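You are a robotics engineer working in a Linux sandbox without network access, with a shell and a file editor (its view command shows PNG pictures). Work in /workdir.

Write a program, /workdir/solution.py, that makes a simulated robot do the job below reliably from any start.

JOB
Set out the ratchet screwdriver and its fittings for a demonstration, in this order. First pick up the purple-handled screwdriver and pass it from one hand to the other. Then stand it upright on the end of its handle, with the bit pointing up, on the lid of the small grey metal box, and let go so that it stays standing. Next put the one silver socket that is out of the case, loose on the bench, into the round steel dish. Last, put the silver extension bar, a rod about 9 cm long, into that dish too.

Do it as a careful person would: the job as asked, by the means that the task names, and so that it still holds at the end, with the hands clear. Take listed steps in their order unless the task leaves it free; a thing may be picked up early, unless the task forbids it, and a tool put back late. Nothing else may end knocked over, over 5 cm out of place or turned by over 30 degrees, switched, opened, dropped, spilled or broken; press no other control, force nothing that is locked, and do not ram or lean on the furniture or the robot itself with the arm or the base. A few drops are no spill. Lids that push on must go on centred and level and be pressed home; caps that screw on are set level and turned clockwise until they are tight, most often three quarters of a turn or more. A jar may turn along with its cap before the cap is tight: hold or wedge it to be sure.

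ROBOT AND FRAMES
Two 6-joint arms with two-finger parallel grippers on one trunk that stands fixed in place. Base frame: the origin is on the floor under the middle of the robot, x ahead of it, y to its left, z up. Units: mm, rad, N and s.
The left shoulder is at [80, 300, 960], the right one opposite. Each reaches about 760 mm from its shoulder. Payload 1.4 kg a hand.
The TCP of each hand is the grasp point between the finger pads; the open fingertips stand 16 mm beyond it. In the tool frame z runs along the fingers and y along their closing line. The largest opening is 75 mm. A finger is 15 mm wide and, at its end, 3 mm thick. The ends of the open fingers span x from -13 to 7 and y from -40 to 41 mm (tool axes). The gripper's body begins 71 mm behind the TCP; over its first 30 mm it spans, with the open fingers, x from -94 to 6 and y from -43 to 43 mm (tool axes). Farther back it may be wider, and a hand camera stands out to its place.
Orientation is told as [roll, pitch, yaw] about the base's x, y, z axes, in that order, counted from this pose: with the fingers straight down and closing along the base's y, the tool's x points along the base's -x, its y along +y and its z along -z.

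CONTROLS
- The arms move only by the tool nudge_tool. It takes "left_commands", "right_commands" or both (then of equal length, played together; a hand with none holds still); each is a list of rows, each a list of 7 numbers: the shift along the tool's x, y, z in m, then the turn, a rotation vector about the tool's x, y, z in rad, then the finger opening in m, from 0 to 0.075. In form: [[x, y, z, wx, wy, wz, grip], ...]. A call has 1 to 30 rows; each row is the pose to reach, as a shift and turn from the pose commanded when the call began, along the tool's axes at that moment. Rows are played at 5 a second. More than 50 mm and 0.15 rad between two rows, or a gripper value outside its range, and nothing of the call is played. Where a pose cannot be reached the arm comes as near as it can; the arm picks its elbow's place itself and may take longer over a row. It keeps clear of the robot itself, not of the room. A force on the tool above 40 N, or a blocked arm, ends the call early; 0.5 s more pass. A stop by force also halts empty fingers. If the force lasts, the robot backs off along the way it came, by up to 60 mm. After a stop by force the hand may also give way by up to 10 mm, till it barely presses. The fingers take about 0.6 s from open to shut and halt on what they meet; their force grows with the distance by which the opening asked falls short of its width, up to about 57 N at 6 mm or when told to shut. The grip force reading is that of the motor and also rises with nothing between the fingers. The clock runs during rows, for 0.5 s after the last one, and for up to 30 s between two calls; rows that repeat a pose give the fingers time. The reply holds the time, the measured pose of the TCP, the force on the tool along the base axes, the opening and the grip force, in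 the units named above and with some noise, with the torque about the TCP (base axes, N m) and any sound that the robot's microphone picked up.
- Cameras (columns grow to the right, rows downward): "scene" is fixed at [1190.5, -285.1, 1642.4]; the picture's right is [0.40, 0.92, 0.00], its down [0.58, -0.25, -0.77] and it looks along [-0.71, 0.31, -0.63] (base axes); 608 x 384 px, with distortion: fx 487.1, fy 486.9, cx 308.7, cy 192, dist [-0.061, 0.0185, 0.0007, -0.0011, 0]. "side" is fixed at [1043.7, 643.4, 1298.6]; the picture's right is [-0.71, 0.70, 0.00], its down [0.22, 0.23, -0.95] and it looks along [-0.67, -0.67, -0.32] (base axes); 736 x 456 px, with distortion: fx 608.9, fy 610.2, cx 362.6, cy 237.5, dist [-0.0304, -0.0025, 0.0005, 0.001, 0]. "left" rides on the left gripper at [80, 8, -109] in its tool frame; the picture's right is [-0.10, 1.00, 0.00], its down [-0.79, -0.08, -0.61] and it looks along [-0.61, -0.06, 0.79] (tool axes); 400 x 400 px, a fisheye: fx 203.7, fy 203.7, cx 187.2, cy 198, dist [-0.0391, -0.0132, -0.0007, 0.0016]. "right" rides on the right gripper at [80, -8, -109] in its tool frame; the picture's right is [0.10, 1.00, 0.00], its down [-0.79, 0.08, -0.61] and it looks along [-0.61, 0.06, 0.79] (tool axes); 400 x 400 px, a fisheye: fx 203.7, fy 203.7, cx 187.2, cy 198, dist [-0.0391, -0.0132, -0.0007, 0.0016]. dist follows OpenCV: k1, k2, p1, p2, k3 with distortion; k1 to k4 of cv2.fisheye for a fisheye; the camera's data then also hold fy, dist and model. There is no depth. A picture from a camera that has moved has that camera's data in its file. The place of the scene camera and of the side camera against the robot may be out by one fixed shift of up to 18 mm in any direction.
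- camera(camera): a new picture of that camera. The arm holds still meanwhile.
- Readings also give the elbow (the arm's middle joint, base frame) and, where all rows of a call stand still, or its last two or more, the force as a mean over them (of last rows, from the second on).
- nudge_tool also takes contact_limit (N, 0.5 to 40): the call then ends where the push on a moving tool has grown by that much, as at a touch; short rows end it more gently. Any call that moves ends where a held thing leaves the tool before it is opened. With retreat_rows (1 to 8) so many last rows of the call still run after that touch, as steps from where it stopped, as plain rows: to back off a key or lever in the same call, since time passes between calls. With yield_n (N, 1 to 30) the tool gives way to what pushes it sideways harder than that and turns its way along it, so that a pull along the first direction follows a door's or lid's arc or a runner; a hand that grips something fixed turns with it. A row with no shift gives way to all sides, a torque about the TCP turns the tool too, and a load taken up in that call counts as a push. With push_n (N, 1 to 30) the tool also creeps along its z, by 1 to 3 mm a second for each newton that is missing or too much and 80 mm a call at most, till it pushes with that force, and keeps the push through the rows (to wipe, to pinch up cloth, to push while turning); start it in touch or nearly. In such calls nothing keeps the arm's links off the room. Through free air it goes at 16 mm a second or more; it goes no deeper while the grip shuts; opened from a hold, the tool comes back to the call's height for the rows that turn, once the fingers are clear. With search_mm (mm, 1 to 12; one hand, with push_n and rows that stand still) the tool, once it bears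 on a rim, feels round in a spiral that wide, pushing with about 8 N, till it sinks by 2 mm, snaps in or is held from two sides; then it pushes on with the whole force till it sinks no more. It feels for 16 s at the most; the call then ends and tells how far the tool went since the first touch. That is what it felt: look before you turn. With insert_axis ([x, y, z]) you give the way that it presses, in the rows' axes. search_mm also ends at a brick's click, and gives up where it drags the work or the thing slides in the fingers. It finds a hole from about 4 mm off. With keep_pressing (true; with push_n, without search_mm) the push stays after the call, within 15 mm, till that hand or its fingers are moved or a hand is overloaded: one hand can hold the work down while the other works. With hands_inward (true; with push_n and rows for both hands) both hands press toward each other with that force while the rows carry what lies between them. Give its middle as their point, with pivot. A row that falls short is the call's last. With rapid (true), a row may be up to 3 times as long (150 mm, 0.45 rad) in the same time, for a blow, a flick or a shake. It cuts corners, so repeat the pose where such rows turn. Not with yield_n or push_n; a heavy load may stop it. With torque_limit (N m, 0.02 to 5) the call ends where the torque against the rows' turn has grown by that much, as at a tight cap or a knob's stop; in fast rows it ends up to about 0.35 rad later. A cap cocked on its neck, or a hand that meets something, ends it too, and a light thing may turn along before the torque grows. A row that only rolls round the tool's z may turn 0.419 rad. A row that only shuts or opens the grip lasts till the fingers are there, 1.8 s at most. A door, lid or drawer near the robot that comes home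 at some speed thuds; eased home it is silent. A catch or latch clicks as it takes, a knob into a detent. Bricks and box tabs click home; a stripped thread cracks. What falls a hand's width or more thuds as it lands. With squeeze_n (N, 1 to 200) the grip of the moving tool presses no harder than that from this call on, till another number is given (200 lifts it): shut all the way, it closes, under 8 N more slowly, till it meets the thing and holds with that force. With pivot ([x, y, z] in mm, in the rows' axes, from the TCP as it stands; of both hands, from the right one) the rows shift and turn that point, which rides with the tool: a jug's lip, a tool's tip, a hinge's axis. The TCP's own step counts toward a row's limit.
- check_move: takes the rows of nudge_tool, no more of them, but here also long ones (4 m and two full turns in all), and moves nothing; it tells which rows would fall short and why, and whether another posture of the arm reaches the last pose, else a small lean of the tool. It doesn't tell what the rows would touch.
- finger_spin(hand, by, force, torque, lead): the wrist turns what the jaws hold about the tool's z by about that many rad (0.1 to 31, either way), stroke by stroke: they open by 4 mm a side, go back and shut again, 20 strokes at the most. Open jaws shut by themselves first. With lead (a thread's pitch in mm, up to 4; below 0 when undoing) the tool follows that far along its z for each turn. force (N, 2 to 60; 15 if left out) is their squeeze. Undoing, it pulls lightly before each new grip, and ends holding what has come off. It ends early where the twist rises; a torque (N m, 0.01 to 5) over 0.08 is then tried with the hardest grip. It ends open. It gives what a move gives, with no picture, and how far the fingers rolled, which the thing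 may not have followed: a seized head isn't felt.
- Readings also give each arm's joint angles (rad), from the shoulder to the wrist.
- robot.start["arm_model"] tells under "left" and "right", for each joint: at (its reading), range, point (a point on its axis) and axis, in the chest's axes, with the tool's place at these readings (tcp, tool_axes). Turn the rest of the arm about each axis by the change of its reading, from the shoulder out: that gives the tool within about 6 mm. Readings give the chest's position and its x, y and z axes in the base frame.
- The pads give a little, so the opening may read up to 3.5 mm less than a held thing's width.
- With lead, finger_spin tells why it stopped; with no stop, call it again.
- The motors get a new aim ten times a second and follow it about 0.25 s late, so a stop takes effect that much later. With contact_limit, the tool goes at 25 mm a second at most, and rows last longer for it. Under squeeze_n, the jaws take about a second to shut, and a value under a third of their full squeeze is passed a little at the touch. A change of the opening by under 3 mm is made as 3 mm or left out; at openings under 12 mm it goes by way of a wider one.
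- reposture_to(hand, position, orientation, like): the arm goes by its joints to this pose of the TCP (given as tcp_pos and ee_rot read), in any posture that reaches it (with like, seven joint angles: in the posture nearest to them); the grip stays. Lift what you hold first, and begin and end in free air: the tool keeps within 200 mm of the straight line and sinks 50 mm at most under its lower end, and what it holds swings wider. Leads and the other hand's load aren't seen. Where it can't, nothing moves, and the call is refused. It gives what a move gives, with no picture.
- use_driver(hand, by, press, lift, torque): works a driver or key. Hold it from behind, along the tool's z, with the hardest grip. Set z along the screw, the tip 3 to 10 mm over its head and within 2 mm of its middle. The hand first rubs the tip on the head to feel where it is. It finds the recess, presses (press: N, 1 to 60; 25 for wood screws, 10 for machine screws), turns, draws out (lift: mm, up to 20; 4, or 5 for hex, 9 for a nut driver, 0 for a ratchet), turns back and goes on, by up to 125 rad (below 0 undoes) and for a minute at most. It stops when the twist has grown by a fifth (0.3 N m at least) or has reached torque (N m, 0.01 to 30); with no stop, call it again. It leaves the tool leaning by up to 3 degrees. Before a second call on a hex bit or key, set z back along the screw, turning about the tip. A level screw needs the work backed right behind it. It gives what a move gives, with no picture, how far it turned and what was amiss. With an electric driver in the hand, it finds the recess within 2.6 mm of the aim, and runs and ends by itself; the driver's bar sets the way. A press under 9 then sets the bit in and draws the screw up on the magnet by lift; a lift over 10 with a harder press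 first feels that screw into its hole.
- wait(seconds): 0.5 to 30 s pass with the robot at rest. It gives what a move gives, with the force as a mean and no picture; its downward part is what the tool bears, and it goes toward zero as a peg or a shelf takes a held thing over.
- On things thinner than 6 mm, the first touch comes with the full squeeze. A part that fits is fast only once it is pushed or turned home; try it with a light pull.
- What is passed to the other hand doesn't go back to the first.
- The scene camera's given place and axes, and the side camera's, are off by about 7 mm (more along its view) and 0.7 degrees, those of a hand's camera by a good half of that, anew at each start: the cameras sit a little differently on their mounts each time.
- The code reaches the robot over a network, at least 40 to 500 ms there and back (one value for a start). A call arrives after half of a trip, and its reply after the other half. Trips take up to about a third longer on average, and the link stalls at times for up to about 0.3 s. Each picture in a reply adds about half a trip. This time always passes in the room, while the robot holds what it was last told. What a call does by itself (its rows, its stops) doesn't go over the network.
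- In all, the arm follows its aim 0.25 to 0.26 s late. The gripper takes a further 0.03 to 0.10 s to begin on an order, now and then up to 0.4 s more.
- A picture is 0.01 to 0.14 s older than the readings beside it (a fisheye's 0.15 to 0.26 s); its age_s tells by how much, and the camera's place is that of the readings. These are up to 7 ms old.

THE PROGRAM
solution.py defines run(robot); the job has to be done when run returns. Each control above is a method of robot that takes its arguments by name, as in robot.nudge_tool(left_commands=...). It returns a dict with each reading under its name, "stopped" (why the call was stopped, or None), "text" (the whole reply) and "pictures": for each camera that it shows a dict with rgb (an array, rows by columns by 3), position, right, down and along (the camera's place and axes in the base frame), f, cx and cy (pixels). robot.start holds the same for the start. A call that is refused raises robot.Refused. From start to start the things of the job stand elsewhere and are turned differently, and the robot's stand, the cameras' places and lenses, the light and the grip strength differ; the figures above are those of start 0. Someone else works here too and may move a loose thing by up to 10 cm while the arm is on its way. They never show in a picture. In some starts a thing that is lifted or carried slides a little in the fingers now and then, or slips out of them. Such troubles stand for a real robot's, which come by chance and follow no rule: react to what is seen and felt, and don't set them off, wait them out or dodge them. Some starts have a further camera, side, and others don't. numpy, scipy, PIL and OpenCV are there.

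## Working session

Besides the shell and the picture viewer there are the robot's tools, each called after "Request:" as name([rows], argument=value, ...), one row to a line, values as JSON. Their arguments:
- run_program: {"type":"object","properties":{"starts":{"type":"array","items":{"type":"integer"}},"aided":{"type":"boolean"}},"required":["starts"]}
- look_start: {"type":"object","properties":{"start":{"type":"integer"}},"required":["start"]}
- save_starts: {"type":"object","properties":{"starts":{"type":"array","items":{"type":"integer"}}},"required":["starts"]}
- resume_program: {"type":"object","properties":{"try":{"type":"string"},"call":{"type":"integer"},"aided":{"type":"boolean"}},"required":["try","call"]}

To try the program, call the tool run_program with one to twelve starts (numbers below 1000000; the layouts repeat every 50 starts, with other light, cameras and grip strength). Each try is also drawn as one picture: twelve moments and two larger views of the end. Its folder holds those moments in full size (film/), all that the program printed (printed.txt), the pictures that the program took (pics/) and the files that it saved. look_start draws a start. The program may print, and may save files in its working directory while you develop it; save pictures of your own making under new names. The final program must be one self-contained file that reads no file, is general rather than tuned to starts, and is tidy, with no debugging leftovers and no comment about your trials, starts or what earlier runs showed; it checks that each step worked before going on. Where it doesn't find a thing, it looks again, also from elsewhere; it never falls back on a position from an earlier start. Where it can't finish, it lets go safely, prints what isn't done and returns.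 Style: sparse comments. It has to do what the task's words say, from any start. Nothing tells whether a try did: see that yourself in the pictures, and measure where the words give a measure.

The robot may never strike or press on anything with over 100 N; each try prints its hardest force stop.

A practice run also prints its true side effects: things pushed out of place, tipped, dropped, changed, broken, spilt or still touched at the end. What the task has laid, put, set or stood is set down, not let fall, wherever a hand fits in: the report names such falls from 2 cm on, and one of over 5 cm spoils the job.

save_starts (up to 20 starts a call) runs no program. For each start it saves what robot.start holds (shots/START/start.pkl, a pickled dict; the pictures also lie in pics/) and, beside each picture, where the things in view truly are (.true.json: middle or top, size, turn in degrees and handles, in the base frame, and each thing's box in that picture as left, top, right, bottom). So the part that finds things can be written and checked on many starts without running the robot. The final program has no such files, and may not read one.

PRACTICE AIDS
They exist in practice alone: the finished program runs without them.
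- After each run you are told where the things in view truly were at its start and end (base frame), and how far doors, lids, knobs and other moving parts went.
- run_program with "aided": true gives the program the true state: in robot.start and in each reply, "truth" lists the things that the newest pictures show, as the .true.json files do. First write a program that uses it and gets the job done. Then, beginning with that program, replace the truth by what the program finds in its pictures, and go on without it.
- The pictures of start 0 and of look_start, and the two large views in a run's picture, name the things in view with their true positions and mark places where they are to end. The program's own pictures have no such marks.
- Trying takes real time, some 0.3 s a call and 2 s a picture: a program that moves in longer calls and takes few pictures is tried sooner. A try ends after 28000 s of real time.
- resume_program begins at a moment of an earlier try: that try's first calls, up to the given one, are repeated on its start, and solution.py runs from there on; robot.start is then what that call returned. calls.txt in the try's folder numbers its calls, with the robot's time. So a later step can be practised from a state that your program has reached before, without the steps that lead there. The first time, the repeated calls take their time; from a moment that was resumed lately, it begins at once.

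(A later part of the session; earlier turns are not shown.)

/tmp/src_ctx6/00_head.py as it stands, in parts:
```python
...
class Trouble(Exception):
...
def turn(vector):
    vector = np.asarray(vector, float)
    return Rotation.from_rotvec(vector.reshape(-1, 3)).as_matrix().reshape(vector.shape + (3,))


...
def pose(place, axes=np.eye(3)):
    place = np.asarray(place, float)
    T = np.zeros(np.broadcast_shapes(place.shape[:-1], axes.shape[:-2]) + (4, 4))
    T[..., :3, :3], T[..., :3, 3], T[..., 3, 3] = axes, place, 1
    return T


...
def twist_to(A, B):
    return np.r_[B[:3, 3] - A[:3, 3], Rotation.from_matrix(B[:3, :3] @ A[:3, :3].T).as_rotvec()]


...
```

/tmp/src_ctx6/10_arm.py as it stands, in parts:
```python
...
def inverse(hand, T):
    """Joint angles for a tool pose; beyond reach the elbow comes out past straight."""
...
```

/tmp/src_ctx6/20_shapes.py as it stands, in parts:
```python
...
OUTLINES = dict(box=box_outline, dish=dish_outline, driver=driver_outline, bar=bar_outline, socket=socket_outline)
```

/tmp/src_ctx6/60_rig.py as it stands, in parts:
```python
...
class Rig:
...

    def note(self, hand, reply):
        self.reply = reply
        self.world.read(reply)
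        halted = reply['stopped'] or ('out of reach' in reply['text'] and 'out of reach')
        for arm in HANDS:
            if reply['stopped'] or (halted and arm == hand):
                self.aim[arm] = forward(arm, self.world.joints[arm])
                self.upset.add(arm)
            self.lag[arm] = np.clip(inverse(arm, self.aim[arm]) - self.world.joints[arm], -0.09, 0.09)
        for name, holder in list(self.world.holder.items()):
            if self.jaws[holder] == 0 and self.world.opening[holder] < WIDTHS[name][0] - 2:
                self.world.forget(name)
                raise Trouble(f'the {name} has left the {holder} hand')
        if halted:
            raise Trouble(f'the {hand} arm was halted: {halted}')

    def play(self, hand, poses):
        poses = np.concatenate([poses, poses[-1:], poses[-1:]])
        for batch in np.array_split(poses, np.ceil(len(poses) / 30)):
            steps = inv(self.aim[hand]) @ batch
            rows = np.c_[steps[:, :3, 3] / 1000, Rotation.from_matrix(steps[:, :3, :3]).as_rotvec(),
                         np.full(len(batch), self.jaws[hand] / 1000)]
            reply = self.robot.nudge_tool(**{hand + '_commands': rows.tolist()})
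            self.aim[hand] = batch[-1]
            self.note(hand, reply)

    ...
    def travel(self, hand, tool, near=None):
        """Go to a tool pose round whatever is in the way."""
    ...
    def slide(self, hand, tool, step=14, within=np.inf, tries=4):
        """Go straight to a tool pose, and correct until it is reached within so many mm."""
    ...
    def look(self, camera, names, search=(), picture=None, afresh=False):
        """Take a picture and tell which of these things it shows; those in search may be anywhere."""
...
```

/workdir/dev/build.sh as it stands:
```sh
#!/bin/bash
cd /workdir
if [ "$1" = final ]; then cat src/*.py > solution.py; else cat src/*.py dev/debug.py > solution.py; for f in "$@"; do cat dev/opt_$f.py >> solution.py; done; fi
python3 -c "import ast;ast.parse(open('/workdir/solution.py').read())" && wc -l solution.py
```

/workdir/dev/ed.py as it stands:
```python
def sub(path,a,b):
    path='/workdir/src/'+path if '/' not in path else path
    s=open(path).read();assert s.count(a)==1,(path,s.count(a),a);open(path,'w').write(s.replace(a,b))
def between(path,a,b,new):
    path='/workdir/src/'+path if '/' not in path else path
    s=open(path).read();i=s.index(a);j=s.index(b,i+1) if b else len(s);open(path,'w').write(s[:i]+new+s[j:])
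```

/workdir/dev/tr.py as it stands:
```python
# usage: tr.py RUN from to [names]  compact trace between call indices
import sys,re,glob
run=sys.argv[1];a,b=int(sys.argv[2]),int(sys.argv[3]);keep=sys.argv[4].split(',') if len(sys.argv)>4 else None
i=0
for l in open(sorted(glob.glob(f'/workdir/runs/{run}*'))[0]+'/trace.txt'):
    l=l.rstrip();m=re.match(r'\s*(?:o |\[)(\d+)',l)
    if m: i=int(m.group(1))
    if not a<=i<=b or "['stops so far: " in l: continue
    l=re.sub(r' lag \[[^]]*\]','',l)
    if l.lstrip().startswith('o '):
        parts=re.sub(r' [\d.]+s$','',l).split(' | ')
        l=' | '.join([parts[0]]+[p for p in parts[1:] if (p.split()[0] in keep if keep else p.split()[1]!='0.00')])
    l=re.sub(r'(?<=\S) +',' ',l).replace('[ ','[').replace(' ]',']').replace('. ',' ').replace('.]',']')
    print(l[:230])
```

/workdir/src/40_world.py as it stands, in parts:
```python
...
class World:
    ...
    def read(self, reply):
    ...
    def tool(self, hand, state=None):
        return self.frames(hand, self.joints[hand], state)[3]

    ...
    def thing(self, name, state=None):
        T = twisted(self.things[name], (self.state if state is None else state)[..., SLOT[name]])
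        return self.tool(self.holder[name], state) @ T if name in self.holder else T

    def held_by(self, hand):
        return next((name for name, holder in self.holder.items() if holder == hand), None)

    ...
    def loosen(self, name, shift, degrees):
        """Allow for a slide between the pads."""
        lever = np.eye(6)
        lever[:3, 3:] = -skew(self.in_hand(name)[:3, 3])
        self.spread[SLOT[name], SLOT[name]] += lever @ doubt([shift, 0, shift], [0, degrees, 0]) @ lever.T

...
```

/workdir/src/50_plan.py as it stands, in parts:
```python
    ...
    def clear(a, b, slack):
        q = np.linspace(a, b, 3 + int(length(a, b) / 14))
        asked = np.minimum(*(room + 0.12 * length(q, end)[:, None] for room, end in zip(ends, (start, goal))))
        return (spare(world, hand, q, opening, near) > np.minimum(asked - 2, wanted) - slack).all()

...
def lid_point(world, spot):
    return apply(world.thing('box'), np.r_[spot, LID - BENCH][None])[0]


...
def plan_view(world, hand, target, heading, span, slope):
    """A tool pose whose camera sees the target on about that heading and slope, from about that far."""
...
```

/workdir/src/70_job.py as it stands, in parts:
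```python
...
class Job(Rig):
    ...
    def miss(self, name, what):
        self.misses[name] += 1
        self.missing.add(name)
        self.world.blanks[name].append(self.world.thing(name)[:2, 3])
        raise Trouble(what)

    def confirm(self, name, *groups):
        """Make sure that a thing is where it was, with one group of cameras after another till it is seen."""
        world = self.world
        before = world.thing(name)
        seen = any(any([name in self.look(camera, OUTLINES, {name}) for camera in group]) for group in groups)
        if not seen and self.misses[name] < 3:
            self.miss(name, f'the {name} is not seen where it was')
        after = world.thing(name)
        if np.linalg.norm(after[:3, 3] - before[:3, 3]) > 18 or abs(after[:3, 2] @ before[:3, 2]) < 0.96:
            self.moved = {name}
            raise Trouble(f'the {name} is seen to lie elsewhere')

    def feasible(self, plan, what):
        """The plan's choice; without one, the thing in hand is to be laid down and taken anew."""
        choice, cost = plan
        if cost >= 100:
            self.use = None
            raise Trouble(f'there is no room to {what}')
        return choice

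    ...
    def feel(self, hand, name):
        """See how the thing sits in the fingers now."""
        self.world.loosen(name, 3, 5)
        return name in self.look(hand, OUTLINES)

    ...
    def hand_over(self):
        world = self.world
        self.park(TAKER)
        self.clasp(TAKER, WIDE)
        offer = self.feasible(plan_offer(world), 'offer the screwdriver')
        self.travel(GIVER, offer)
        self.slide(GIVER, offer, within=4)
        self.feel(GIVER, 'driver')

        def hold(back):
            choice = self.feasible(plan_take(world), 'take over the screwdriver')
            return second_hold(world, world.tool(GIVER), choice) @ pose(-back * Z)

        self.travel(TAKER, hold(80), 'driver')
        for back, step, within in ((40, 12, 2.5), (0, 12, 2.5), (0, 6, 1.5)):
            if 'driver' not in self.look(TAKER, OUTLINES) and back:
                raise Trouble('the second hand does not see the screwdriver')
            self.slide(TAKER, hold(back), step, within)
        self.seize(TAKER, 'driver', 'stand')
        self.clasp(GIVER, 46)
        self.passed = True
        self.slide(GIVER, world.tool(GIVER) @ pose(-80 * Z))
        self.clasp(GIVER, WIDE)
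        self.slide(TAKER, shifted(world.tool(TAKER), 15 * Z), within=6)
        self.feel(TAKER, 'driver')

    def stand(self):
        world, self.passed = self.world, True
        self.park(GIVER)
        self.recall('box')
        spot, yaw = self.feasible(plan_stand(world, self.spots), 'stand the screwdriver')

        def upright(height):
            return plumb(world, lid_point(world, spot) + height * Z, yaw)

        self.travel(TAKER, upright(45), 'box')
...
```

```bash
cd /workdir; cat > dev/opt_dropleft.py <<'EOF'

_travel0=Rig.travel;_play0=Rig.play;_ch={}
def _travel(self,hand,tool,*a,**k):
    if 'rng' not in _ch or _ch['job'] is not self:
        _ch.clear();_ch.update(job=self,rng=np.random.default_rng(int(abs(sum(self.robot.start['right_tcp_pos']))*10)),done=0)
    if self.world.held_by(hand)=='driver' and hand=='left' and not _ch['done']:
        _ch['done']=1;_ch['cut']=np.clip(_ch['rng'].uniform(-.2,1.4),0,1)
    return _travel0(self,hand,tool,*a,**k)
def _play(self,hand,poses):
    cut=_ch.pop('cut',None)
    if cut is None: return _play0(self,hand,poses)
    _play0(self,hand,poses[:max(1,int(cut*len(poses)))]);print('Trouble CHAOS drop %.2f'%cut,self.world.tool(hand)[:3,3].round())
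    self.jaws[hand]=60;_play0(self,hand,self.aim[hand][None]);self.jaws[hand]=0;_play0(self,hand,self.aim[hand][None])
Rig.travel=_travel;Rig.play=_play
EOF
cat > dev/opt_driveronly.py <<'EOF'

Job.stow=lambda self,name:None
EOF
dev/build.sh dropleft driveronly
```

```text
1740 solution.py
```

Request:
run_program(starts=[51,56,59,62,65,70], aided=true)

```text
start 51: the program ran to its end; ended at 140 s after 97 calls; force stops 0; side effects: driver was dropped, not set down; picture: runs/020_start51/film.png
truly, at the start (base frame, mm): ratchet screwdriver middle [402.0, -300.0, 916.0], turned -90.0 degrees; box cover plate middle [430.0, 200.0, 941.0], turned -90.0 degrees; thirteen millimetre socket middle [466.0, 23.0, 912.0], turned 0.0 degrees; steel parts dish middle [584.0, 273.0, 921.0], turned -171.0 degrees; extension bar middle [574.0, -19.0, 906.0], turned -90.0 degrees; front cover screw middle [402.0, 248.0, 941.0], turned -90.0 degrees; die-cast box middle [430.0, 200.0, 920.0], turned -90.0 degrees; back cover screw middle [458.0, 152.0, 941.0], turned -90.0 degrees; ratchet collar middle [463.0, -300.0, 917.0], turned to -0.0 degrees (shut -24.0, open 24.0); magnetic bit holder middle [510.0, -300.0, 919.0], turned to -0.0 degrees (shut 0.0, open 360.0); cross-head bit middle [556.0, -300.0, 920.0], turned -90.0 degrees
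truly, at the end (base frame, mm): ratchet screwdriver middle [590.0, -213.0, 916.0], turned 88.0 degrees; box cover plate middle [430.0, 200.0, 941.0], turned -90.0 degrees; thirteen millimetre socket middle [466.0, 23.0, 912.0], turned 0.0 degrees; steel parts dish middle [584.0, 273.0, 921.0], turned -171.0 degrees; extension bar middle [574.0, -19.0, 906.0], turned -90.0 degrees; front cover screw middle [402.0, 248.0, 941.0], turned -90.0 degrees; die-cast box middle [430.0, 200.0, 920.0], turned -90.0 degrees; back cover screw middle [458.0, 152.0, 941.0], turned -90.0 degrees; ratchet collar middle [650.0, -212.0, 917.0], turned to 0.0 degrees (shut -24.0, open 24.0); magnetic bit holder middle [698.0, -211.0, 919.0], turned to -1.1 degrees (shut 0.0, open 360.0)
truly, parts that move: ratchet collar turns from -24 (shut) to 24 (open) degrees: -0 at the start, -0 to -0 on the way, 0 at the end; magnetic bit holder turns from 0 (shut) to 360 (open) degrees: -0 at the start, -1.1 to -0 on the way, -1.1 at the end; clear bit cover turns from 0 (shut) to 200 (open) degrees: 200 at the start, 200 to 200 on the way, 200 at the end
Trouble CHAOS drop 0.37 [ 543.    8. 1044.]
Trouble: the driver has left the left hand.
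Trouble: there is no room to take the driver.
Trouble: there is no room to take the driver.
Trouble: there is no room to take the driver.
Trouble: there is no room to take the driver.
Trouble: there is no room to take the driver.
Trouble: there is no room to take the driver.
Trouble: there is no room to take the driver.
Trouble: there is no room to take the driver.
Trouble: there is no room to take the driver.
Trouble: there is no room to take the driver.
Trouble: there is no room to take the driver.
Not done: passing the screwdriver and standing it on the box; putting the socket in the dish; putting the 
calls 98 t 139.9

start 56: the program ran to its end; ended at 150 s after 107 calls; force stops 0; side effects: none; picture: runs/020_start56/film.png
truly, at the start (base frame, mm): ratchet screwdriver middle [452.0, -400.0, 916.0], turned -90.0 degrees; box cover plate middle [480.0, 100.0, 941.0], turned -90.0 degrees; thirteen millimetre socket middle [455.0, -51.0, 912.0], turned 137.0 degrees; steel parts dish middle [768.0, 105.0, 921.0], turned -83.0 degrees; extension bar middle [624.0, -119.0, 906.0], turned -90.0 degrees; front cover screw middle [452.0, 148.0, 941.0], turned -90.0 degrees; ratchet collar middle [513.0, -400.0, 917.0], turned to -0.0 degrees (shut -24.0, open 24.0); die-cast box middle [480.0, 100.0, 920.0], turned -90.0 degrees; magnetic bit holder middle [560.0, -400.0, 919.0], turned to -0.0 degrees (shut 0.0, open 360.0); back cover screw middle [508.0, 52.0, 941.0], turned -90.0 degrees; cross-head bit middle [606.0, -400.0, 920.0], turned -90.0 degrees
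truly, at the end (base frame, mm): ratchet screwdriver middle [596.0, -215.0, 916.0], turned 146.0 degrees; box cover plate middle [480.0, 100.0, 941.0], turned -90.0 degrees; thirteen millimetre socket middle [455.0, -51.0, 912.0], turned 137.0 degrees; steel parts dish middle [768.0, 105.0, 921.0], turned -83.0 degrees; extension bar middle [624.0, -131.0, 906.0], turned -135.0 degrees; front cover screw middle [452.0, 148.0, 941.0], turned -90.0 degrees; die-cast box middle [480.0, 100.0, 920.0], turned -90.0 degrees; back cover screw middle [508.0, 52.0, 941.0], turned -90.0 degrees; ratchet collar middle [632.0, -166.0, 917.0], turned to 0.1 degrees (shut -24.0, open 24.0); magnetic bit holder middle [660.0, -128.0, 919.0], turned to -1.1 degrees (shut 0.0, open 360.0)
truly, parts that move: ratchet collar turns from -24 (shut) to 24 (open) degrees: -0 at the start, -0 to 0.1 on the way, 0.1 at the end; magnetic bit holder turns from 0 (shut) to 360 (open) degrees: -0 at the start, -1.1 to -0 on the way, -1.1 at the end; clear bit cover turns from 0 (shut) to 200 (open) degrees: 200 at the start, 200 to 200 on the way, 200 at the end
Trouble CHAOS drop 0.07 [509. -92. 988.]
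Trouble: the driver has left the left hand.
Trouble: there is no room to take the driver.
Trouble: there is no room to take the driver.
Trouble: there is no room to take the driver.
Trouble: there is no room to take the driver.
Trouble: there is no room to take the driver.
Trouble: there is no room to take the driver.
Trouble: there is no room to take the driver.
Trouble: there is no room to take the driver.
Trouble: there is no room to take the driver.
Trouble: there is no room to take the driver.
Trouble: there is no room to take the driver.
Not done: passing the screwdriver and standing it on the box; putting the socket in the dish; putting the ext
calls 108 t 149.9

start 59: the program ran to its end; ended at 369 s after 190 calls; force stops 0; side effects: none; picture: runs/020_start59/film.png
truly, at the start (base frame, mm): ratchet screwdriver middle [452.0, -400.0, 916.0], turned -90.0 degrees; box cover plate middle [480.0, 100.0, 941.0], turned -90.0 degrees; thirteen millimetre socket middle [378.0, -76.0, 912.0], turned -41.0 degrees; steel parts dish middle [625.0, 143.0, 921.0], turned 93.0 degrees; extension bar middle [624.0, -119.0, 906.0], turned -90.0 degrees; front cover screw middle [452.0, 148.0, 941.0], turned -90.0 degrees; ratchet collar middle [513.0, -400.0, 917.0], turned to -0.0 degrees (shut -24.0, open 24.0); die-cast box middle [480.0, 100.0, 920.0], turned -90.0 degrees; magnetic bit holder middle [560.0, -400.0, 919.0], turned to -0.0 degrees (shut 0.0, open 360.0); back cover screw middle [508.0, 52.0, 941.0], turned -90.0 degrees; cross-head bit middle [606.0, -400.0, 920.0], turned -90.0 degrees
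truly, at the end (base frame, mm): ratchet screwdriver middle [479.0, 100.0, 997.0], turned 166.0 degrees; box cover plate middle [480.0, 100.0, 941.0], turned -90.0 degrees; thirteen millimetre socket middle [378.0, -76.0, 912.0], turned -41.0 degrees; steel parts dish middle [625.0, 143.0, 921.0], turned 93.0 degrees; extension bar middle [630.0, -130.0, 906.0], turned 115.0 degrees; front cover screw middle [452.0, 148.0, 941.0], turned -90.0 degrees; magnetic bit holder middle [479.0, 100.0, 1105.0], turned to -0.0 degrees (shut 0.0, open 360.0); ratchet collar middle [479.0, 100.0, 1057.0], turned to -0.0 degrees (shut -24.0, open 24.0); cross-head bit middle [479.0, 100.0, 1151.0], turned 166.0 degrees; die-cast box middle [480.0, 100.0, 920.0], turned -90.0 degrees; back cover screw middle [508.0, 52.0, 941.0], turned -90.0 degrees
truly, parts that move: ratchet collar turns from -24 (shut) to 24 (open) degrees: -0 at the start, -0.1 to -0 on the way, -0 at the end; magnetic bit holder turns from 0 (shut) to 360 (open) degrees: -0 at the start, -0 to -0 on the way, -0 at the end; clear bit cover turns from 0 (shut) to 200 (open) degrees: 200 at the start, 200 to 200 on the way, 200 at the end; purple case lid turns from 0 (shut) to 191 (open) degrees: 190.6 at the start, 190.6 to 190.6 on the way, 190.6 at the end
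Trouble CHAOS drop 0.00 [513. -48. 986.]
Trouble: the driver has left the left hand.
calls 191 t 366.7

start 62: the program ran to its end; ended at 534 s after 305 calls; force stops 0; side effects: driver was dropped, not set down; picture: runs/020_start62/film.png
truly, at the start (base frame, mm): ratchet screwdriver middle [452.0, -250.0, 916.0], turned -90.0 degrees; box cover plate middle [480.0, 250.0, 941.0], turned -90.0 degrees; thirteen millimetre socket middle [446.0, -52.0, 912.0], turned 119.0 degrees; steel parts dish middle [802.0, 221.0, 921.0], turned 22.0 degrees; extension bar middle [624.0, 31.0, 906.0], turned -90.0 degrees; front cover screw middle [452.0, 298.0, 941.0], turned -90.0 degrees; die-cast box middle [480.0, 250.0, 920.0], turned -90.0 degrees; ratchet collar middle [513.0, -250.0, 917.0], turned to -0.0 degrees (shut -24.0, open 24.0); back cover screw middle [508.0, 202.0, 941.0], turned -90.0 degrees; magnetic bit holder middle [560.0, -250.0, 919.0], turned to -0.0 degrees (shut 0.0, open 360.0); cross-head bit middle [606.0, -250.0, 920.0], turned -90.0 degrees
truly, at the end (base frame, mm): ratchet screwdriver middle [592.0, 122.0, 917.0], turned 89.0 degrees; box cover plate middle [480.0, 250.0, 941.0], turned -90.0 degrees; thirteen millimetre socket middle [446.0, -52.0, 912.0], turned 119.0 degrees; steel parts dish middle [802.0, 221.0, 921.0], turned 22.0 degrees; extension bar middle [624.0, 31.0, 906.0], turned -90.0 degrees; front cover screw middle [452.0, 298.0, 941.0], turned -90.0 degrees; die-cast box middle [480.0, 250.0, 920.0], turned -90.0 degrees; back cover screw middle [508.0, 202.0, 941.0], turned -90.0 degrees; ratchet collar middle [653.0, 121.0, 917.0], turned to 0.1 degrees (shut -24.0, open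 24.0)
truly, parts that move: ratchet collar turns from -24 (shut) to 24 (open) degrees: -0 at the start, -0 to 0.1 on the way, 0.1 at the end; magnetic bit holder turns from 0 (shut) to 360 (open) degrees: -0 at the start, -0 to -0 on the way, 0 at the end; clear bit cover turns from 0 (shut) to 200 (open) degrees: 200 at the start, 200 to 200 on the way, 200 at the end
Trouble CHAOS drop 0.44 [ 547.  141. 1019.]
Trouble: the left arm was halted: out of reach.
Trouble: the screwdriver is not seen over the box.
Trouble: the screwdriver is not seen over the box.
Trouble: the screwdriver is not seen over the box.
Trouble: the screwdriver is not seen over the box.
Trouble: the screwdriver is not seen over the box.
Trouble: the screwdriver is not seen over the box.
Trouble: the screwdriver is not seen over the box.
Trouble: the screwdriver is not seen over the box.
Trouble: the screwdriver is not seen over the box.
Trouble: the screwdriver is not seen over the box.
Trouble: the screwdriver is not seen over the box.
Not done: passing the screwdriver and standing 
calls 306 t 533.8

start 65: the program ran to its end; ended at 425 s after 221 calls; force stops 0; side effects: none; picture: runs/020_start65/film.png
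truly, at the start (base frame, mm): ratchet screwdriver middle [402.0, -300.0, 916.0], turned -90.0 degrees; box cover plate middle [430.0, 200.0, 941.0], turned -90.0 degrees; thirteen millimetre socket middle [487.0, -94.0, 912.0], turned -36.0 degrees; steel parts dish middle [645.0, 115.0, 921.0], turned -162.0 degrees; extension bar middle [574.0, -19.0, 906.0], turned -90.0 degrees; die-cast box middle [430.0, 200.0, 920.0], turned -90.0 degrees; ratchet collar middle [463.0, -300.0, 917.0], turned to -0.0 degrees (shut -24.0, open 24.0); magnetic bit holder middle [510.0, -300.0, 919.0], turned to -0.0 degrees (shut 0.0, open 360.0); cross-head bit middle [556.0, -300.0, 920.0], turned -90.0 degrees
truly, at the end (base frame, mm): ratchet screwdriver middle [432.0, 201.0, 997.0], turned 34.0 degrees; box cover plate middle [433.0, 202.0, 941.0], turned -90.0 degrees; thirteen millimetre socket middle [487.0, -94.0, 912.0], turned -36.0 degrees; steel parts dish middle [645.0, 115.0, 921.0], turned -162.0 degrees; extension bar middle [574.0, -19.0, 906.0], turned -90.0 degrees; magnetic bit holder middle [432.0, 201.0, 1105.0], turned to 0.7 degrees (shut 0.0, open 360.0); ratchet collar middle [432.0, 201.0, 1057.0], turned to -0.0 degrees (shut -24.0, open 24.0); cross-head bit middle [432.0, 201.0, 1151.0], turned 35.0 degrees; die-cast box middle [433.0, 202.0, 920.0], turned -90.0 degrees
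truly, parts that move: ratchet collar turns from -24 (shut) to 24 (open) degrees: -0 at the start, -0.7 to 0.8 on the way, -0 at the end; magnetic bit holder turns from 0 (shut) to 360 (open) degrees: -0 at the start, -0 to 0.8 on the way, 0.7 at the end; clear bit cover turns from 0 (shut) to 200 (open) degrees: 200 at the start, 200 to 200 on the way, 200 at the end; purple case lid turns from 0 (shut) to 191 (open) degrees: 190.6 at the start, 190.6 to 190.6 on the way, 190.6 at the end
Trouble CHAOS drop 1.00 [ 427.  198. 1059.]
Trouble: the screwdriver is not seen over the box.
Trouble: the driver is not seen where it was.
calls 222 t 422.2

start 70: the program ran to its end; ended at 239 s after 148 calls; force stops 0; side effects: none; picture: runs/020_start70/film.png
truly, at the start (base frame, mm): ratchet screwdriver middle [452.0, -400.0, 916.0], turned -90.0 degrees; box cover plate middle [480.0, 100.0, 941.0], turned -90.0 degrees; thirteen millimetre socket middle [475.0, -90.0, 912.0], turned 44.0 degrees; steel parts dish middle [674.0, 174.0, 921.0], turned -130.0 degrees; extension bar middle [624.0, -119.0, 906.0], turned -90.0 degrees; front cover screw middle [452.0, 148.0, 941.0], turned -90.0 degrees; ratchet collar middle [513.0, -400.0, 917.0], turned to -0.0 degrees (shut -24.0, open 24.0); die-cast box middle [480.0, 100.0, 920.0], turned -90.0 degrees; magnetic bit holder middle [560.0, -400.0, 919.0], turned to -0.0 degrees (shut 0.0, open 360.0); back cover screw middle [508.0, 52.0, 941.0], turned -90.0 degrees; cross-head bit middle [606.0, -400.0, 920.0], turned -90.0 degrees
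truly, at the end (base frame, mm): ratchet screwdriver middle [479.0, 97.0, 997.0], turned 127.0 degrees; box cover plate middle [480.0, 100.0, 941.0], turned -90.0 degrees; thirteen millimetre socket middle [477.0, -90.0, 912.0], turned 38.0 degrees; steel parts dish middle [674.0, 174.0, 921.0], turned -130.0 degrees; extension bar middle [672.0, -169.0, 906.0], turned -31.0 degrees; magnetic bit holder middle [479.0, 97.0, 1105.0], turned to 1.0 degrees (shut 0.0, open 360.0); ratchet collar middle [479.0, 97.0, 1057.0], turned to 0.0 degrees (shut -24.0, open 24.0); cross-head bit middle [479.0, 97.0, 1151.0], turned 128.0 degrees; die-cast box middle [480.0, 100.0, 920.0], turned -90.0 degrees
truly, parts that move: ratchet collar turns from -24 (shut) to 24 (open) degrees: -0 at the start, -0 to -0 on the way, 0 at the end; magnetic bit holder turns from 0 (shut) to 360 (open) degrees: -0 at the start, -0 to 1 on the way, 1 at the end; clear bit cover turns from 0 (shut) to 200 (open) degrees: 200 at the start, 200 to 200 on the way, 200 at the end
Trouble CHAOS drop 0.00 [ 515.  -20. 1006.]
Trouble: the driver has left the left hand.
calls 149 t 237.8
```

```bash
cd /workdir; grep -n -E "CHAOS|Trouble|^ *\[.*\] (stow|pick|deliver|relay|set_driver|hand_over|stand|finish|abandon)" runs/020_start62/trace.txt | head -14; python3 dev/tr.py 020_start62 45 85 driver,box | head -70
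```

```text
15:[8 t14] set_driver
21: [10 t14] pick right driver offer
36: [23 t50] hand_over
60: [45 t84] stand
66:Trouble CHAOS drop 0.44 [ 547.  141. 1019.]
68:Trouble: the left arm was halted: out of reach.
70:[50 t95] set_driver
71: [50 t95] stand
93:Trouble: the screwdriver is not seen over the box.
98:[72 t134] set_driver
99: [72 t134] stand
121:Trouble: the screwdriver is not seen over the box.
126:[95 t171] set_driver
127: [95 t171] stand
  o 45 left | box 0.00 [1.7 2.6 -0.1] | driver 0.60 [1.7 2.4 -0]
 [45 t84] stand
   travel right x1 to [330 -330 1090] err [-0.5 3.5 -2.7] [1.3 -0.1 0.1] w 75.0 F [0 0 -2]
  [46 t89] recall box
   o 47 scene | box 0.58 [1.7 2.6 -0.1]
   o 48 side | box 0.66 [1.7 2.6 -0.1]
  * plan_stand ((-26, -10), np.float64(-0.4996073023111821)) 0.9
Trouble CHAOS drop 0.44 [547 141 1019]
   TEXT None ["left hand out of reach, approached as far as the arm can: row 1 (row 1: the arm can't take that pose from this posture; short by 0.0 mm and 0.052 rad)", 'heard: thud']
Trouble: the left arm was halted: out of reach.
[50 t95] clear
[50 t95] set_driver
 [50 t95] stand
  [50 t95] recall box
   o 51 scene | box 0.55 [1.6 2.6 -0.1]
   o 52 side | box 0.64 [1.6 2.6 -0.1]
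  * plan_stand ((-26, -10), np.float64(-0.49971388051139204)) 0.9
   travel left x1 to [492 226 1067] err [4.7 -1.1 18.1] [-0.6 -0.1 -1] w 59.5 F [4 -1 0]
   slide left x2 to [492 226 1057] err [-1.3 1.7 -2.6] [0.1 0.1 0.4] w 59.5 F [-1 0 1]
  o 56 left | box 0.00 [1.6 2.5 -0.1] | driver 0.00 [-49.3 104.9 59.2] tilt[0.1 -0] true[57.3 -1.1] z916.7
  * plan_view [387.3 160.83 1083.88] 2.0
   travel right x1 to [387 161 1084] err [-1.1 -5.3 2.6] [-0.9 0.1 0.2] w 75.0 F [-2 -5 -2]
  o 58 right | box 0.63 [1.8 2.7 -0.1] | driver 0.00 [-49.2 104.8 59.3] tilt[0.1 -0.1] true[57.3 -1.1] z916.7
   slide left x2 to [492 226 1042] err [0.1 0.2 -0.2] [0.1 -0.3 0] w 59.5 F [1 1 2]
  * plan_view [485.89 119.51 1090.37] 0.6
   travel right x1 to [486 120 1090] err [3.4 2.2 1.3] [0.2 -1.1 -1.1] w 75.0 F [-7 -3 -3]
  o 62 right | box 0.78 [1.9 2.6 -0.2] | driver 0.00 [-46.6 103.8 45.6] tilt[-0.3 -0.1] true[57.3 -1.1] z916.7
   slide left x2 to [492 226 1032] err [0.3 0.1 -0.2] [0.1 0.1 0.1] w 59.5 F [0 1 2]
  * plan_view [445.8 135.54 1098.34] 0.2
   travel right x1 to [446 136 1098] err [3.3 1.2 -11.6] [-1.3 1.1 0.9] w 75.0 F [7 5 4]
  o 66 right | box 0.68 [1.9 2.7 -0.1] | driver 0.00 [-46.9 103.6 35.7] tilt[0.2 -0.1] true[57.3 -1.1] z916.7
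   slide left x1 to [492 226 1026] err [-0 -0 0.2] [-0 -0.4 -0.1] w 59.5 F [1 -0 2]
  o 68 right | box 0.69 [1.9 2.8 -0.1] | driver 0.00 [-46.4 103.5 30.3] tilt[-0.4 0] true[57.3 -1.1] z916.7
  o 69 left | box 0.72 [1.9 2.8 -0.1] | driver 0.00 [-46.5 103.4 29.4] tilt[-0.2 -0.1] true[57.3 -1.1] z916.7
Trouble: the screwdriver is not seen over the box.
[69 t124] clear
  clasp right 75 -> 75.0
  slide right x1 to [442 119 1141] err [-2.5 1.1 8.2] [1 -0.9 -0.2] w 75.0 F [-3 -2 -3]
  travel right x1 to [330 -330 1090] err [2 0.3 2.1] [0.2 -0.1 0.1] w 75.0 F [3 -0 2]
[72 t134] set_driver
 [72 t134] stand
  [72 t134] recall box
   o 73 scene | box 0.57 [1.9 2.8 -0.1]
   o 74 side | box 0.64 [1.9 2.8 -0.2]
  * plan_stand ((-26, -10), np.float64(-0.5002487239457871)) 0.9
   travel left x1 to [492 226 1067] err [1.4 0.4 -10] [0.1 0.6 -0.2] w 59.5 F [-0 -0 -2]
   slide left x1 to [492 226 1057] err [2.1 -0.3 2.3] [0.1 -0 -0] w 59.5 F [3 0 -1]
  o 77 left | box 0.00 [1.9 2.7 -0.2] | driver 0.00 [-44.9 103.3 63.8] tilt[-0.1 -0] true[57.3 -1.1] z916.7
  * plan_view [390.25 160.79 1087.07] 1.8
   travel right x1 to [390 161 1087] err [-0.9 -6.9 -2] [-1.1 0.3 0.6] w 75.0 F [-2 -4 -1]
  o 79 right | box 0.61 [1.9 2.8 -0.2] | driver 0.00 [-44.9 103.3 63.8] tilt[-0.2 -0] true[57.3 -1.1] z916.7
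   slide left x4 to [492 226 1042] err [-0.6 -0.6 -1.4] [-0.1 0.2 0.1] w 59.5 F [-0 -0 1]
  * plan_view [487.38 118.65 1088.62] 0.6
   travel right x1 to [487 119 1089] err [1.6 3 2] [-0.2 -0.3 -1.4] w 75.0 F [-7 -4 -4]
  o 85 right | box 0.79 [1.9 2.8 -0.2] | driver 0.00 [-47.7 102.8 44.7] tilt[0.2 0.1] true[57.3 -1.1] z916.7
   slide left x2 to [492 226 1032] err [-0.1 -0.2 0.4] [0.1 -0.1 -0.2] w 59.5 F [0 0 2]
  * plan_view [445.97 135.77 1097.94] 0.2
   travel right x1 to [446 136 1098] err [3.1 0.8 -12.7] [-1 1.1 1.1] w 75.0 F [6 4 4]
```

```bash
cd /workdir; OMP_NUM_THREADS=1 python3 - <<'EOF'
exec(open('dev/lib.py').read())
import pickle
log,worlds=pickle.load(open('runs/020_start62/log.pkl','rb'))
for i in (44,46,49,50,53):
    n,kw,r=log[i]
    if 'left_joint angles' in r: print(i,n,list(kw),len(list(kw.values())[0]),np.array(r['left_joint angles']),r['left_tcp_pos'],r['left_ee_rot'])
print(log[0][2]['arm_model']['left'].keys() if isinstance(log[0][2]['arm_model']['left'],dict) else 0)
print([j['range'] for j in log[0][2]['arm_model']['left']['joints']])
print(log[50][2]['text'])
EOF
grep -l "out of reach" runs/01[5-9]*/trace.txt runs/02*/trace.txt
```

```text
44 nudge_tool ['left_commands'] 3 [0.18 0.71 0.   1.22 0.68 0.7  0.64] [520.4, 71.7, 973.3] [-0.983, -0.012, 0.218]
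46 nudge_tool ['right_commands'] 19 [0.18 0.71 0.   1.22 0.68 0.7  0.64] [520.5, 71.5, 973.4] [-0.983, -0.012, 0.218]
49 nudge_tool ['left_commands'] 11 [0.1  0.39 0.   1.61 0.19 0.95 0.5 ] [553.0, 136.4, 1009.9] [-0.972, -0.581, 0.389]
50 nudge_tool ['left_commands'] 3 [0.1  0.4  0.   1.61 0.2  0.95 0.5 ] [551.2, 136.7, 1005.6] [-0.96, -0.567, 0.386]
53 nudge_tool ['left_commands'] 15 [-0.   -0.1   0.    2.26 -0.5   1.07 -0.01] [506.4, 220.7, 1073.0] [-0.37, -1.487, -0.133]
dict_keys(['at', 'range', 'point', 'axis', 'slides', 'tcp', 'tool_axes'])
runs/020_start62/trace.txtTraceback (most recent call last):
  File "<stdin>", line 8, in <module>
KeyError: 'joints'
```

```bash
cd /workdir; python3 dev/tr.py 020_start65 45 150 driver,box | grep -v -E "slide|plan_view" | head -120 | cut -c1-170
```

```text
  [45 t93] recall box
   o 46 scene | box 0.00 @[433 200 900]
   o 47 side | box 0.68 @[433 200 900]
  * plan_stand ((0, 0), np.float64(-0.8834292555081878)) 1.5
Trouble CHAOS drop 1.00 [427 198 1059]
   travel left x3 to [432 200 1066] err [-2.6 -2.2 0] [-0.1 -0.8 -0.2] w 31.3 F [3 0 0]
  o 55 left | box 0.63 [2.1 -0.5 -0.3] | driver 0.00 [10.3 -2.7 43.2] tilt[-1.7 0.3] true[1.5 0.7] z943.5
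   travel right x1 to [314 177 1095] err [-0.1 -4.7 6] [-0 -0.2 0.3] w 75.1 F [-1 -6 -2]
  o 57 right | box 0.61 [1.8 0.2 -0.3] | driver 0.00 [11.3 -1.4 43.2] tilt[-2.1 0.2] true[1.5 0.7] z943.5
   travel right x1 to [400 112 1108] err [2.5 0.9 -16.2] [-1.9 1.6 -1.4] w 75.1 F [1 1 -2]
  o 63 right | box 0.65 [0.8 0.3 -0.2] | driver 0.00 [11.9 -6.2 36.8] tilt[-4.6 0.5] true[0 -1.9] z943.5
   travel right x1 to [355 138 1105] err [1.6 2.6 6.5] [0.6 -0.2 0.9] w 75.1 F [2 4 3]
  o 69 right | box 0.58 [0.7 -0.5 -0.2] | driver 0.00 [13.6 -8.6 36] tilt[-6.9 1] true[-0.7 -3] z943.6
  o 74 right | box 0.59 [-0.3 -0.4 -0.2] | driver 0.00 [12.8 -10.6 35.1] tilt[-8.4 1] true[-1.9 -3.7] z943.6
  o 75 left | box 0.00 [-0.3 -0.4 -0.2] | driver 0.00 [12.8 -10.6 35.1] tilt[-8.4 1] true[-1.9 -3.7] z943.6
Trouble: the screwdriver is not seen over the box.
[75 t146] clear
  clasp right 75 -> 75.1
  travel right x1 to [330 -330 1090] err [1 -0.3 2.3] [-0.7 -0.3 -0.3] w 75.1 F [2 0 2]
[78 t157] set_driver
 [78 t157] stand
  [78 t157] recall box
   o 79 scene | box 0.58 [-0.3 -0.5 -0.2]
   o 80 side | box 0.59 [-0.2 -0.5 -0.2]
  * plan_stand ((0, 0), np.float64(-0.8898109278427683)) 1.5
   travel left x1 to [431 201 1066] err [7.9 5.6 -4.7] [1.1 -4 0.6] w 31.3 F [-1 -4 12]
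  o 86 left | box 0.00 [-0.3 -0.5 -0.3] | driver 0.00 [10.1 0.1 42.9] tilt[-4.2 -1.3] true[0 0.7] z943.5
   travel right x1 to [325 174 1089] err [0.1 -2.9 0.1] [-0.4 0.9 0.6] w 75.1 F [-1 -5 -2]
  o 88 right | box 0.59 [-0.3 -0.3 -0.2] | driver 0.00 [11.2 0.2 42.8] tilt[-4.1 -1.4] true[0.4 0.7] z943.5
   travel right x1 to [398 111 1109] err [4.3 5 -8] [-0.6 -0.2 -0.9] w 75.1 F [2 4 1]
  o 94 right | box 0.62 [-0.3 -0.4 -0.2] | driver 0.00 [10.6 -7.7 40.7] tilt[-6.8 -0.2] true[-1.1 -1.5] z943.5
   travel right x1 to [358 141 1106] err [0.3 -0.7 -0.8] [-0.1 0.3 0.8] w 75.1 F [3 4 3]
  o 100 right | box 0.55 [-0.4 -1.3 -0.2] | driver 0.00 [12.3 -9.2 36.8] tilt[-8.6 -0.2] true[-2.2 -3.7] z943.7
  o 105 right | box 0.58 [-1.3 -1.2 -0.2] | driver 0.53 [5.4 5.8 2.3] tilt[-4.2 -6.6] true[-2.6 -4.5] z943.7
  o 114 right | box 0.61 [-1.3 -1.2 -0.1] | driver 0.61 [4.4 4.9 -1.2] tilt[1.8 -1.7] true[4.5 0.7] z943.7
  o 119 right | box 0.59 [-1.2 -1.1 -0.1] | driver 0.61 [4.2 3.7 -0.4] tilt[0.5 0.3] true[3 2.2] z943.6
  [119 t230] release left driver
    clasp left 75 -> 75.1
  o 122 left | box 0.00 [-1.2 -1.1 -0.1] | driver 0.00 [8.1 2.4 -3.2] tilt[-0 -0] true[-10 29.7] z946.2
  o 123 right | box 0.54 [-1.2 -1.1 -0.1] | driver 0.00 [8.1 2.4 -3.2] tilt[-0 -0] true[-10 29.7] z946.2
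  o 124 scene | box 0.57 [0.6 -2.1 -0.2] | driver 0.62 [3.1 4.8 1.5] tilt[0.1 5.5] true[-10.4 29.9] z946.4
  o 125 side | box 0.64 [0.8 -2 -0.2] | driver 0.75 [-9.3 10.4 -2.3] tilt[0.9 20.4] true[-10.4 29.9] z946.4
 [125 t235] find driver
  o 126 scene | box 0.58 [0.9 -2 -0.3] | driver 0.88 [-1.3 2.7 -2.5]
  o 127 side | box 0.64 [0.9 -2 -0.3] | driver 0.85 [-0.7 1.2 -1.4]
 * plan_grasp [0 -0.88 0.19 1] 11.5
 [127 t235] pick left driver stand
   travel right x1 to [330 -330 1090] err [1.2 0.6 4.6] [-0.7 -1 -0.4] w 75.1 F [2 1 1]
   clasp left 75 -> 75.1
  * plan_grasp [0 -0.88 0.19 1] 11.5
   TEXT None ['heard: thud']
   travel left x1 to [419 203 1023] err [-0.6 1.2 6.9] [-1 -0.9 0.7] w 75.1 F [-2 1 -2]
  o 131 left | box 0.54 [0.6 -1.9 -0.3] | driver 0.00 [-157.3 -112.6 28.5]
Trouble: the driver is not seen where it was.
[131 t259] clear
  clasp left 75 -> 75.1
  travel left x1 to [330 330 1090] err [1.6 0.2 -0] [0.8 -0.1 -0.5] w 75.1 F [1 -0 2]
[133 t268] set_driver
 [133 t268] find driver
  o 134 scene | box 0.62 [0.6 -1.8 -0.3] | driver 0.72 [4.2 -2 -2]
  o 135 side | box 0.68 [0.6 -1.9 -0.3] | driver 0.70 [3.6 -1.4 -1.9]
 * plan_grasp [79 0.05 -0.1 1] 1424.3
 [135 t268] pick left driver
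   clasp left 75 -> 75.1
  * plan_grasp [75.97 0 0.54 -0.29] 3.6
   travel left x1 to [535 384 979] err [-0.9 -2.1 -1.4] [-0.1 1 0.4] w 75.1 F [0 -0 1]
  o 138 left | box 0.67 [0.3 -2 -0.3] | driver 0.67 [2.1 -1 -2]
  o 143 left | box 0.55 [0.3 -2.1 -0.4] | driver 0.66 [1.8 -1.2 -1.9]
  o 148 left | box 0.57 [0.2 -2.1 -0.5] | driver 0.57 [1.6 -1.1 -1.7]
```

```bash
cd /workdir; OMP_NUM_THREADS=1 python3 - <<'EOF'
exec(open('dev/lib.py').read())
import pickle
log,worlds=pickle.load(open('runs/020_start62/log.pkl','rb'))
print(log[0][2]['arm_model']['left']['range'])
def meas(r,h): return pose(r[h+'_tcp_pos'],Rotation.from_euler('xyz',r[h+'_ee_rot']).as_matrix()*[-1,1,-1])
aim=meas(log[0][2],'left')
for i,(n,kw,r) in enumerate(log[:54]):
    if n=='nudge_tool' and 'left_commands' in kw:
        rows=np.array(kw['left_commands']);P=aim@pose(rows[:,:3]*1000,turn(rows[:,3:6]));aim=P[-1]
        if i>40:
            e=twist_to(meas(r,'left'),aim);print(i,len(rows),rows[-1,6],'q aim',inverse('left',aim),'lag',e[:3],np.linalg.norm(e[3:]).round(3))
            if i==49: print(inverse('left',P))
print(log[50][2]['text'])
EOF
grep -h Trouble runs/01[3-8]*/trace.txt | sort | uniq -c | sort -rn
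```

```text
[[-2.58309, 3.01942], [-1.53589, 2.05949], [0.0, 0.0], [0.03491, 3.05433], [-1.53589, 1.53589], [0.03491, 3.10669], [-2.05949, 2.05949]]
43 4 0.0 q aim [-0.18  0.7   1.24  0.67  0.88 -0.64] lag [ 3.08 -1.9   7.01] 0.025
44 3 0.0 q aim [-0.18  0.69  1.22  0.66  0.88 -0.65] lag [ 1.81 -2.52 11.61] 0.036
49 11 0.0 q aim [-0.09  0.37  1.61  0.15  0.63 -0.5 ] lag [ 3.4   1.98 17.08] 0.06
[[-0.17  0.66  1.25  0.62  0.86 -0.64]
 [-0.16  0.64  1.28  0.57  0.83 -0.63]
 [-0.15  0.61  1.31  0.52  0.8  -0.63]
 [-0.14  0.57  1.35  0.47  0.77 -0.62]
 [-0.13  0.54  1.39  0.42  0.73 -0.61]
 [-0.12  0.5   1.43  0.36  0.7  -0.6 ]
 [-0.11  0.46  1.47  0.3   0.66 -0.59]
 [-0.1   0.42  1.54  0.22  0.64 -0.55]
 [-0.09  0.37  1.61  0.15  0.63 -0.5 ]
 [-0.09  0.37  1.61  0.15  0.63 -0.5 ]
 [-0.09  0.37  1.61  0.15  0.63 -0.5 ]]
50 3 0.06 q aim [-0.09  0.37  1.61  0.15  0.63 -0.5 ] lag [ 5.2   1.68 21.38] 0.078
53 15 0.06 q aim [ 0.01 -0.1   2.34 -0.65  0.5   0.01] lag [-3.41  3.02 -1.16] 0.075
time: 94.6
left_tcp_pos: [551.2, 136.7, 1005.6]
left_ee_rot: [-0.96, -0.567, 0.386]
left_wrist_force: [1.7, 0.9, 0.1]
left_mean force: [2.12, -0.12, 0.91]
left_moment: [0.05, 0.1, 0.02]
left_grip_width: 59.5
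left_grip_force: 0.1
left_joint angles: [0.099, 0.398, 0.0, 1.611, 0.199, 0.949, 0.504]
left_elbow: [182.0, 288.1, 1203.0]
left hand out of reach, approached as far as the arm can: row 1 (row 1: the arm can't take that pose from this posture; short by 0.0 mm and 0.052 rad)
right_tcp_pos: [333.0, -327.6, 1092.4]
right_ee_rot: [0.032, -0.67, 0.338]
right_wrist_force: [0.3, 0.2, -0.7]
right_mean force: [0.68, 0.29, -1.73]
right_moment: [0.05, -0.04, -0.01]
right_grip_width: 75.0
right_grip_force: 0.0
right_joint angles: [-0.258, -0.286, 0.0, 1.691, 1.171, 1.187, -0.494]
right_elbow: [6.9, -286.0, 1213.1]
left joints allow a turn about the tool's z of: [2.618, -1.571]
chest position: [-0.0, -0.0, 960.0]
chest axes: [[1.0, 0.0, 0.0], [0.0, 1.0, 0.0], [0.0, 0.0, 1.0]]
heard: thud
      7 Trouble: the box is seen to lie elsewhere.
      7 Trouble: neither hand can get at the socket.
      6 Trouble: the socket is seen to lie elsewhere.
      6 Trouble: the right hand has missed the bar.
      3 Trouble: the bar is seen to lie elsewhere.
      2 Trouble: there is no room to reach the dish.
      1 Trouble: there is no room to stand the screwdriver.
      1 Trouble: the socket is not seen where it was.
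      1 Trouble: the second hand does not see the screwdriver.
      1 Trouble: the right arm was halted: stopped in row 8 (right hand): the force on the tool passed its limit at 40 N (the readings are from after the stop); the commanded pose is now the measured one.
      1 Trouble: the driver has left the right hand.
      1 Trouble: the bar has left the right hand.
      1 Trouble: the bar has left the left hand.
```

```bash
cd /workdir; cat > /tmp/e.py <<'EOF'
exec(open('dev/ed.py').read())
P='src/50_plan.py';J='src/70_job.py';W='src/40_world.py';R='src/60_rig.py'
sub(R,"    def note(self, hand, reply):","    def note(self, hand, reply, moved=True):")
sub(R,"""        halted = reply['stopped'] or ('out of reach' in reply['text'] and 'out of reach')""","""        halted = reply['stopped'] or (moved and 'out of reach' in reply['text'] and 'out of reach')""")
sub(R,"""            self.aim[hand] = batch[-1]
            self.note(hand, reply)""","""            self.aim[hand] = batch[-1]
            self.note(hand, reply, np.abs(rows[:, :6]).max() > 1e-6)""")
sub(J,"""        self.feel(TAKER, 'driver')
        for angle, height in ((1.0, 20), (2.1, 10), (1.57, 4)):
            tool, cost = plan_view(world, GIVER, lid_point(world, spot) + 90 * Z, yaw + angle, 240, 0.3)
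            if cost < 100:
                self.travel(GIVER, tool)
            self.confirm('box', [GIVER], self.fixed, [TAKER])
            self.slide(TAKER, upright(height), 6, 1.2)
        world.loosen('driver', 2, 3)
        if not any('driver' in self.look(hand, OUTLINES) for hand in (GIVER, TAKER)):
            raise Trouble('the screwdriver is not seen over the box')
""","""        self.feel(TAKER, 'driver')
        for angle, height in ((1.0, 20), (2.1, 10), (1.57, 4)):
            tool, cost = plan_view(world, GIVER, lid_point(world, spot) + 90 * Z, yaw + angle, 240, 0.3)
            if cost < 100:
                self.travel(GIVER, tool)
            if 'driver' not in self.confirm('box', [GIVER], self.fixed, [TAKER]):
                self.watch_driver()
            self.slide(TAKER, upright(height), 6, 1.2)
        self.watch_driver()
""")
sub(J,"""    def stand(self):""",'''    def watch_driver(self):
        """Make sure of how the screwdriver sits in the taker's fingers, or else have it taken anew."""
        self.world.loosen('driver', 2, 3)
        if not any('driver' in self.look(camera, OUTLINES) for camera in (GIVER, TAKER, *self.fixed)):
            self.use = None
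            raise Trouble('the screwdriver is not seen in the fingers')

    def stand(self):''')
between(J,"    def confirm(","    def feasible(",'''    def confirm(self, name, *groups):
        """Make sure that a thing is where it was, with one group of cameras after another; tell all that was seen."""
        world = self.world
        before, seen = world.thing(name), set()
        for group in groups:
            if name not in seen:
                seen = seen.union(*(self.look(camera, OUTLINES, {name}) for camera in group))
        if name not in seen and self.misses[name] < 3:
            self.miss(name, f'the {name} is not seen where it was')
        after = world.thing(name)
        if np.linalg.norm(after[:3, 3] - before[:3, 3]) > 18 or abs(after[:3, 2] @ before[:3, 2]) < 0.96:
            self.moved = {name}
            raise Trouble(f'the {name} is seen to lie elsewhere')
        return seen

''')
EOF
python3 /tmp/e.py; dev/build.sh
```

```text
1733 solution.py
```

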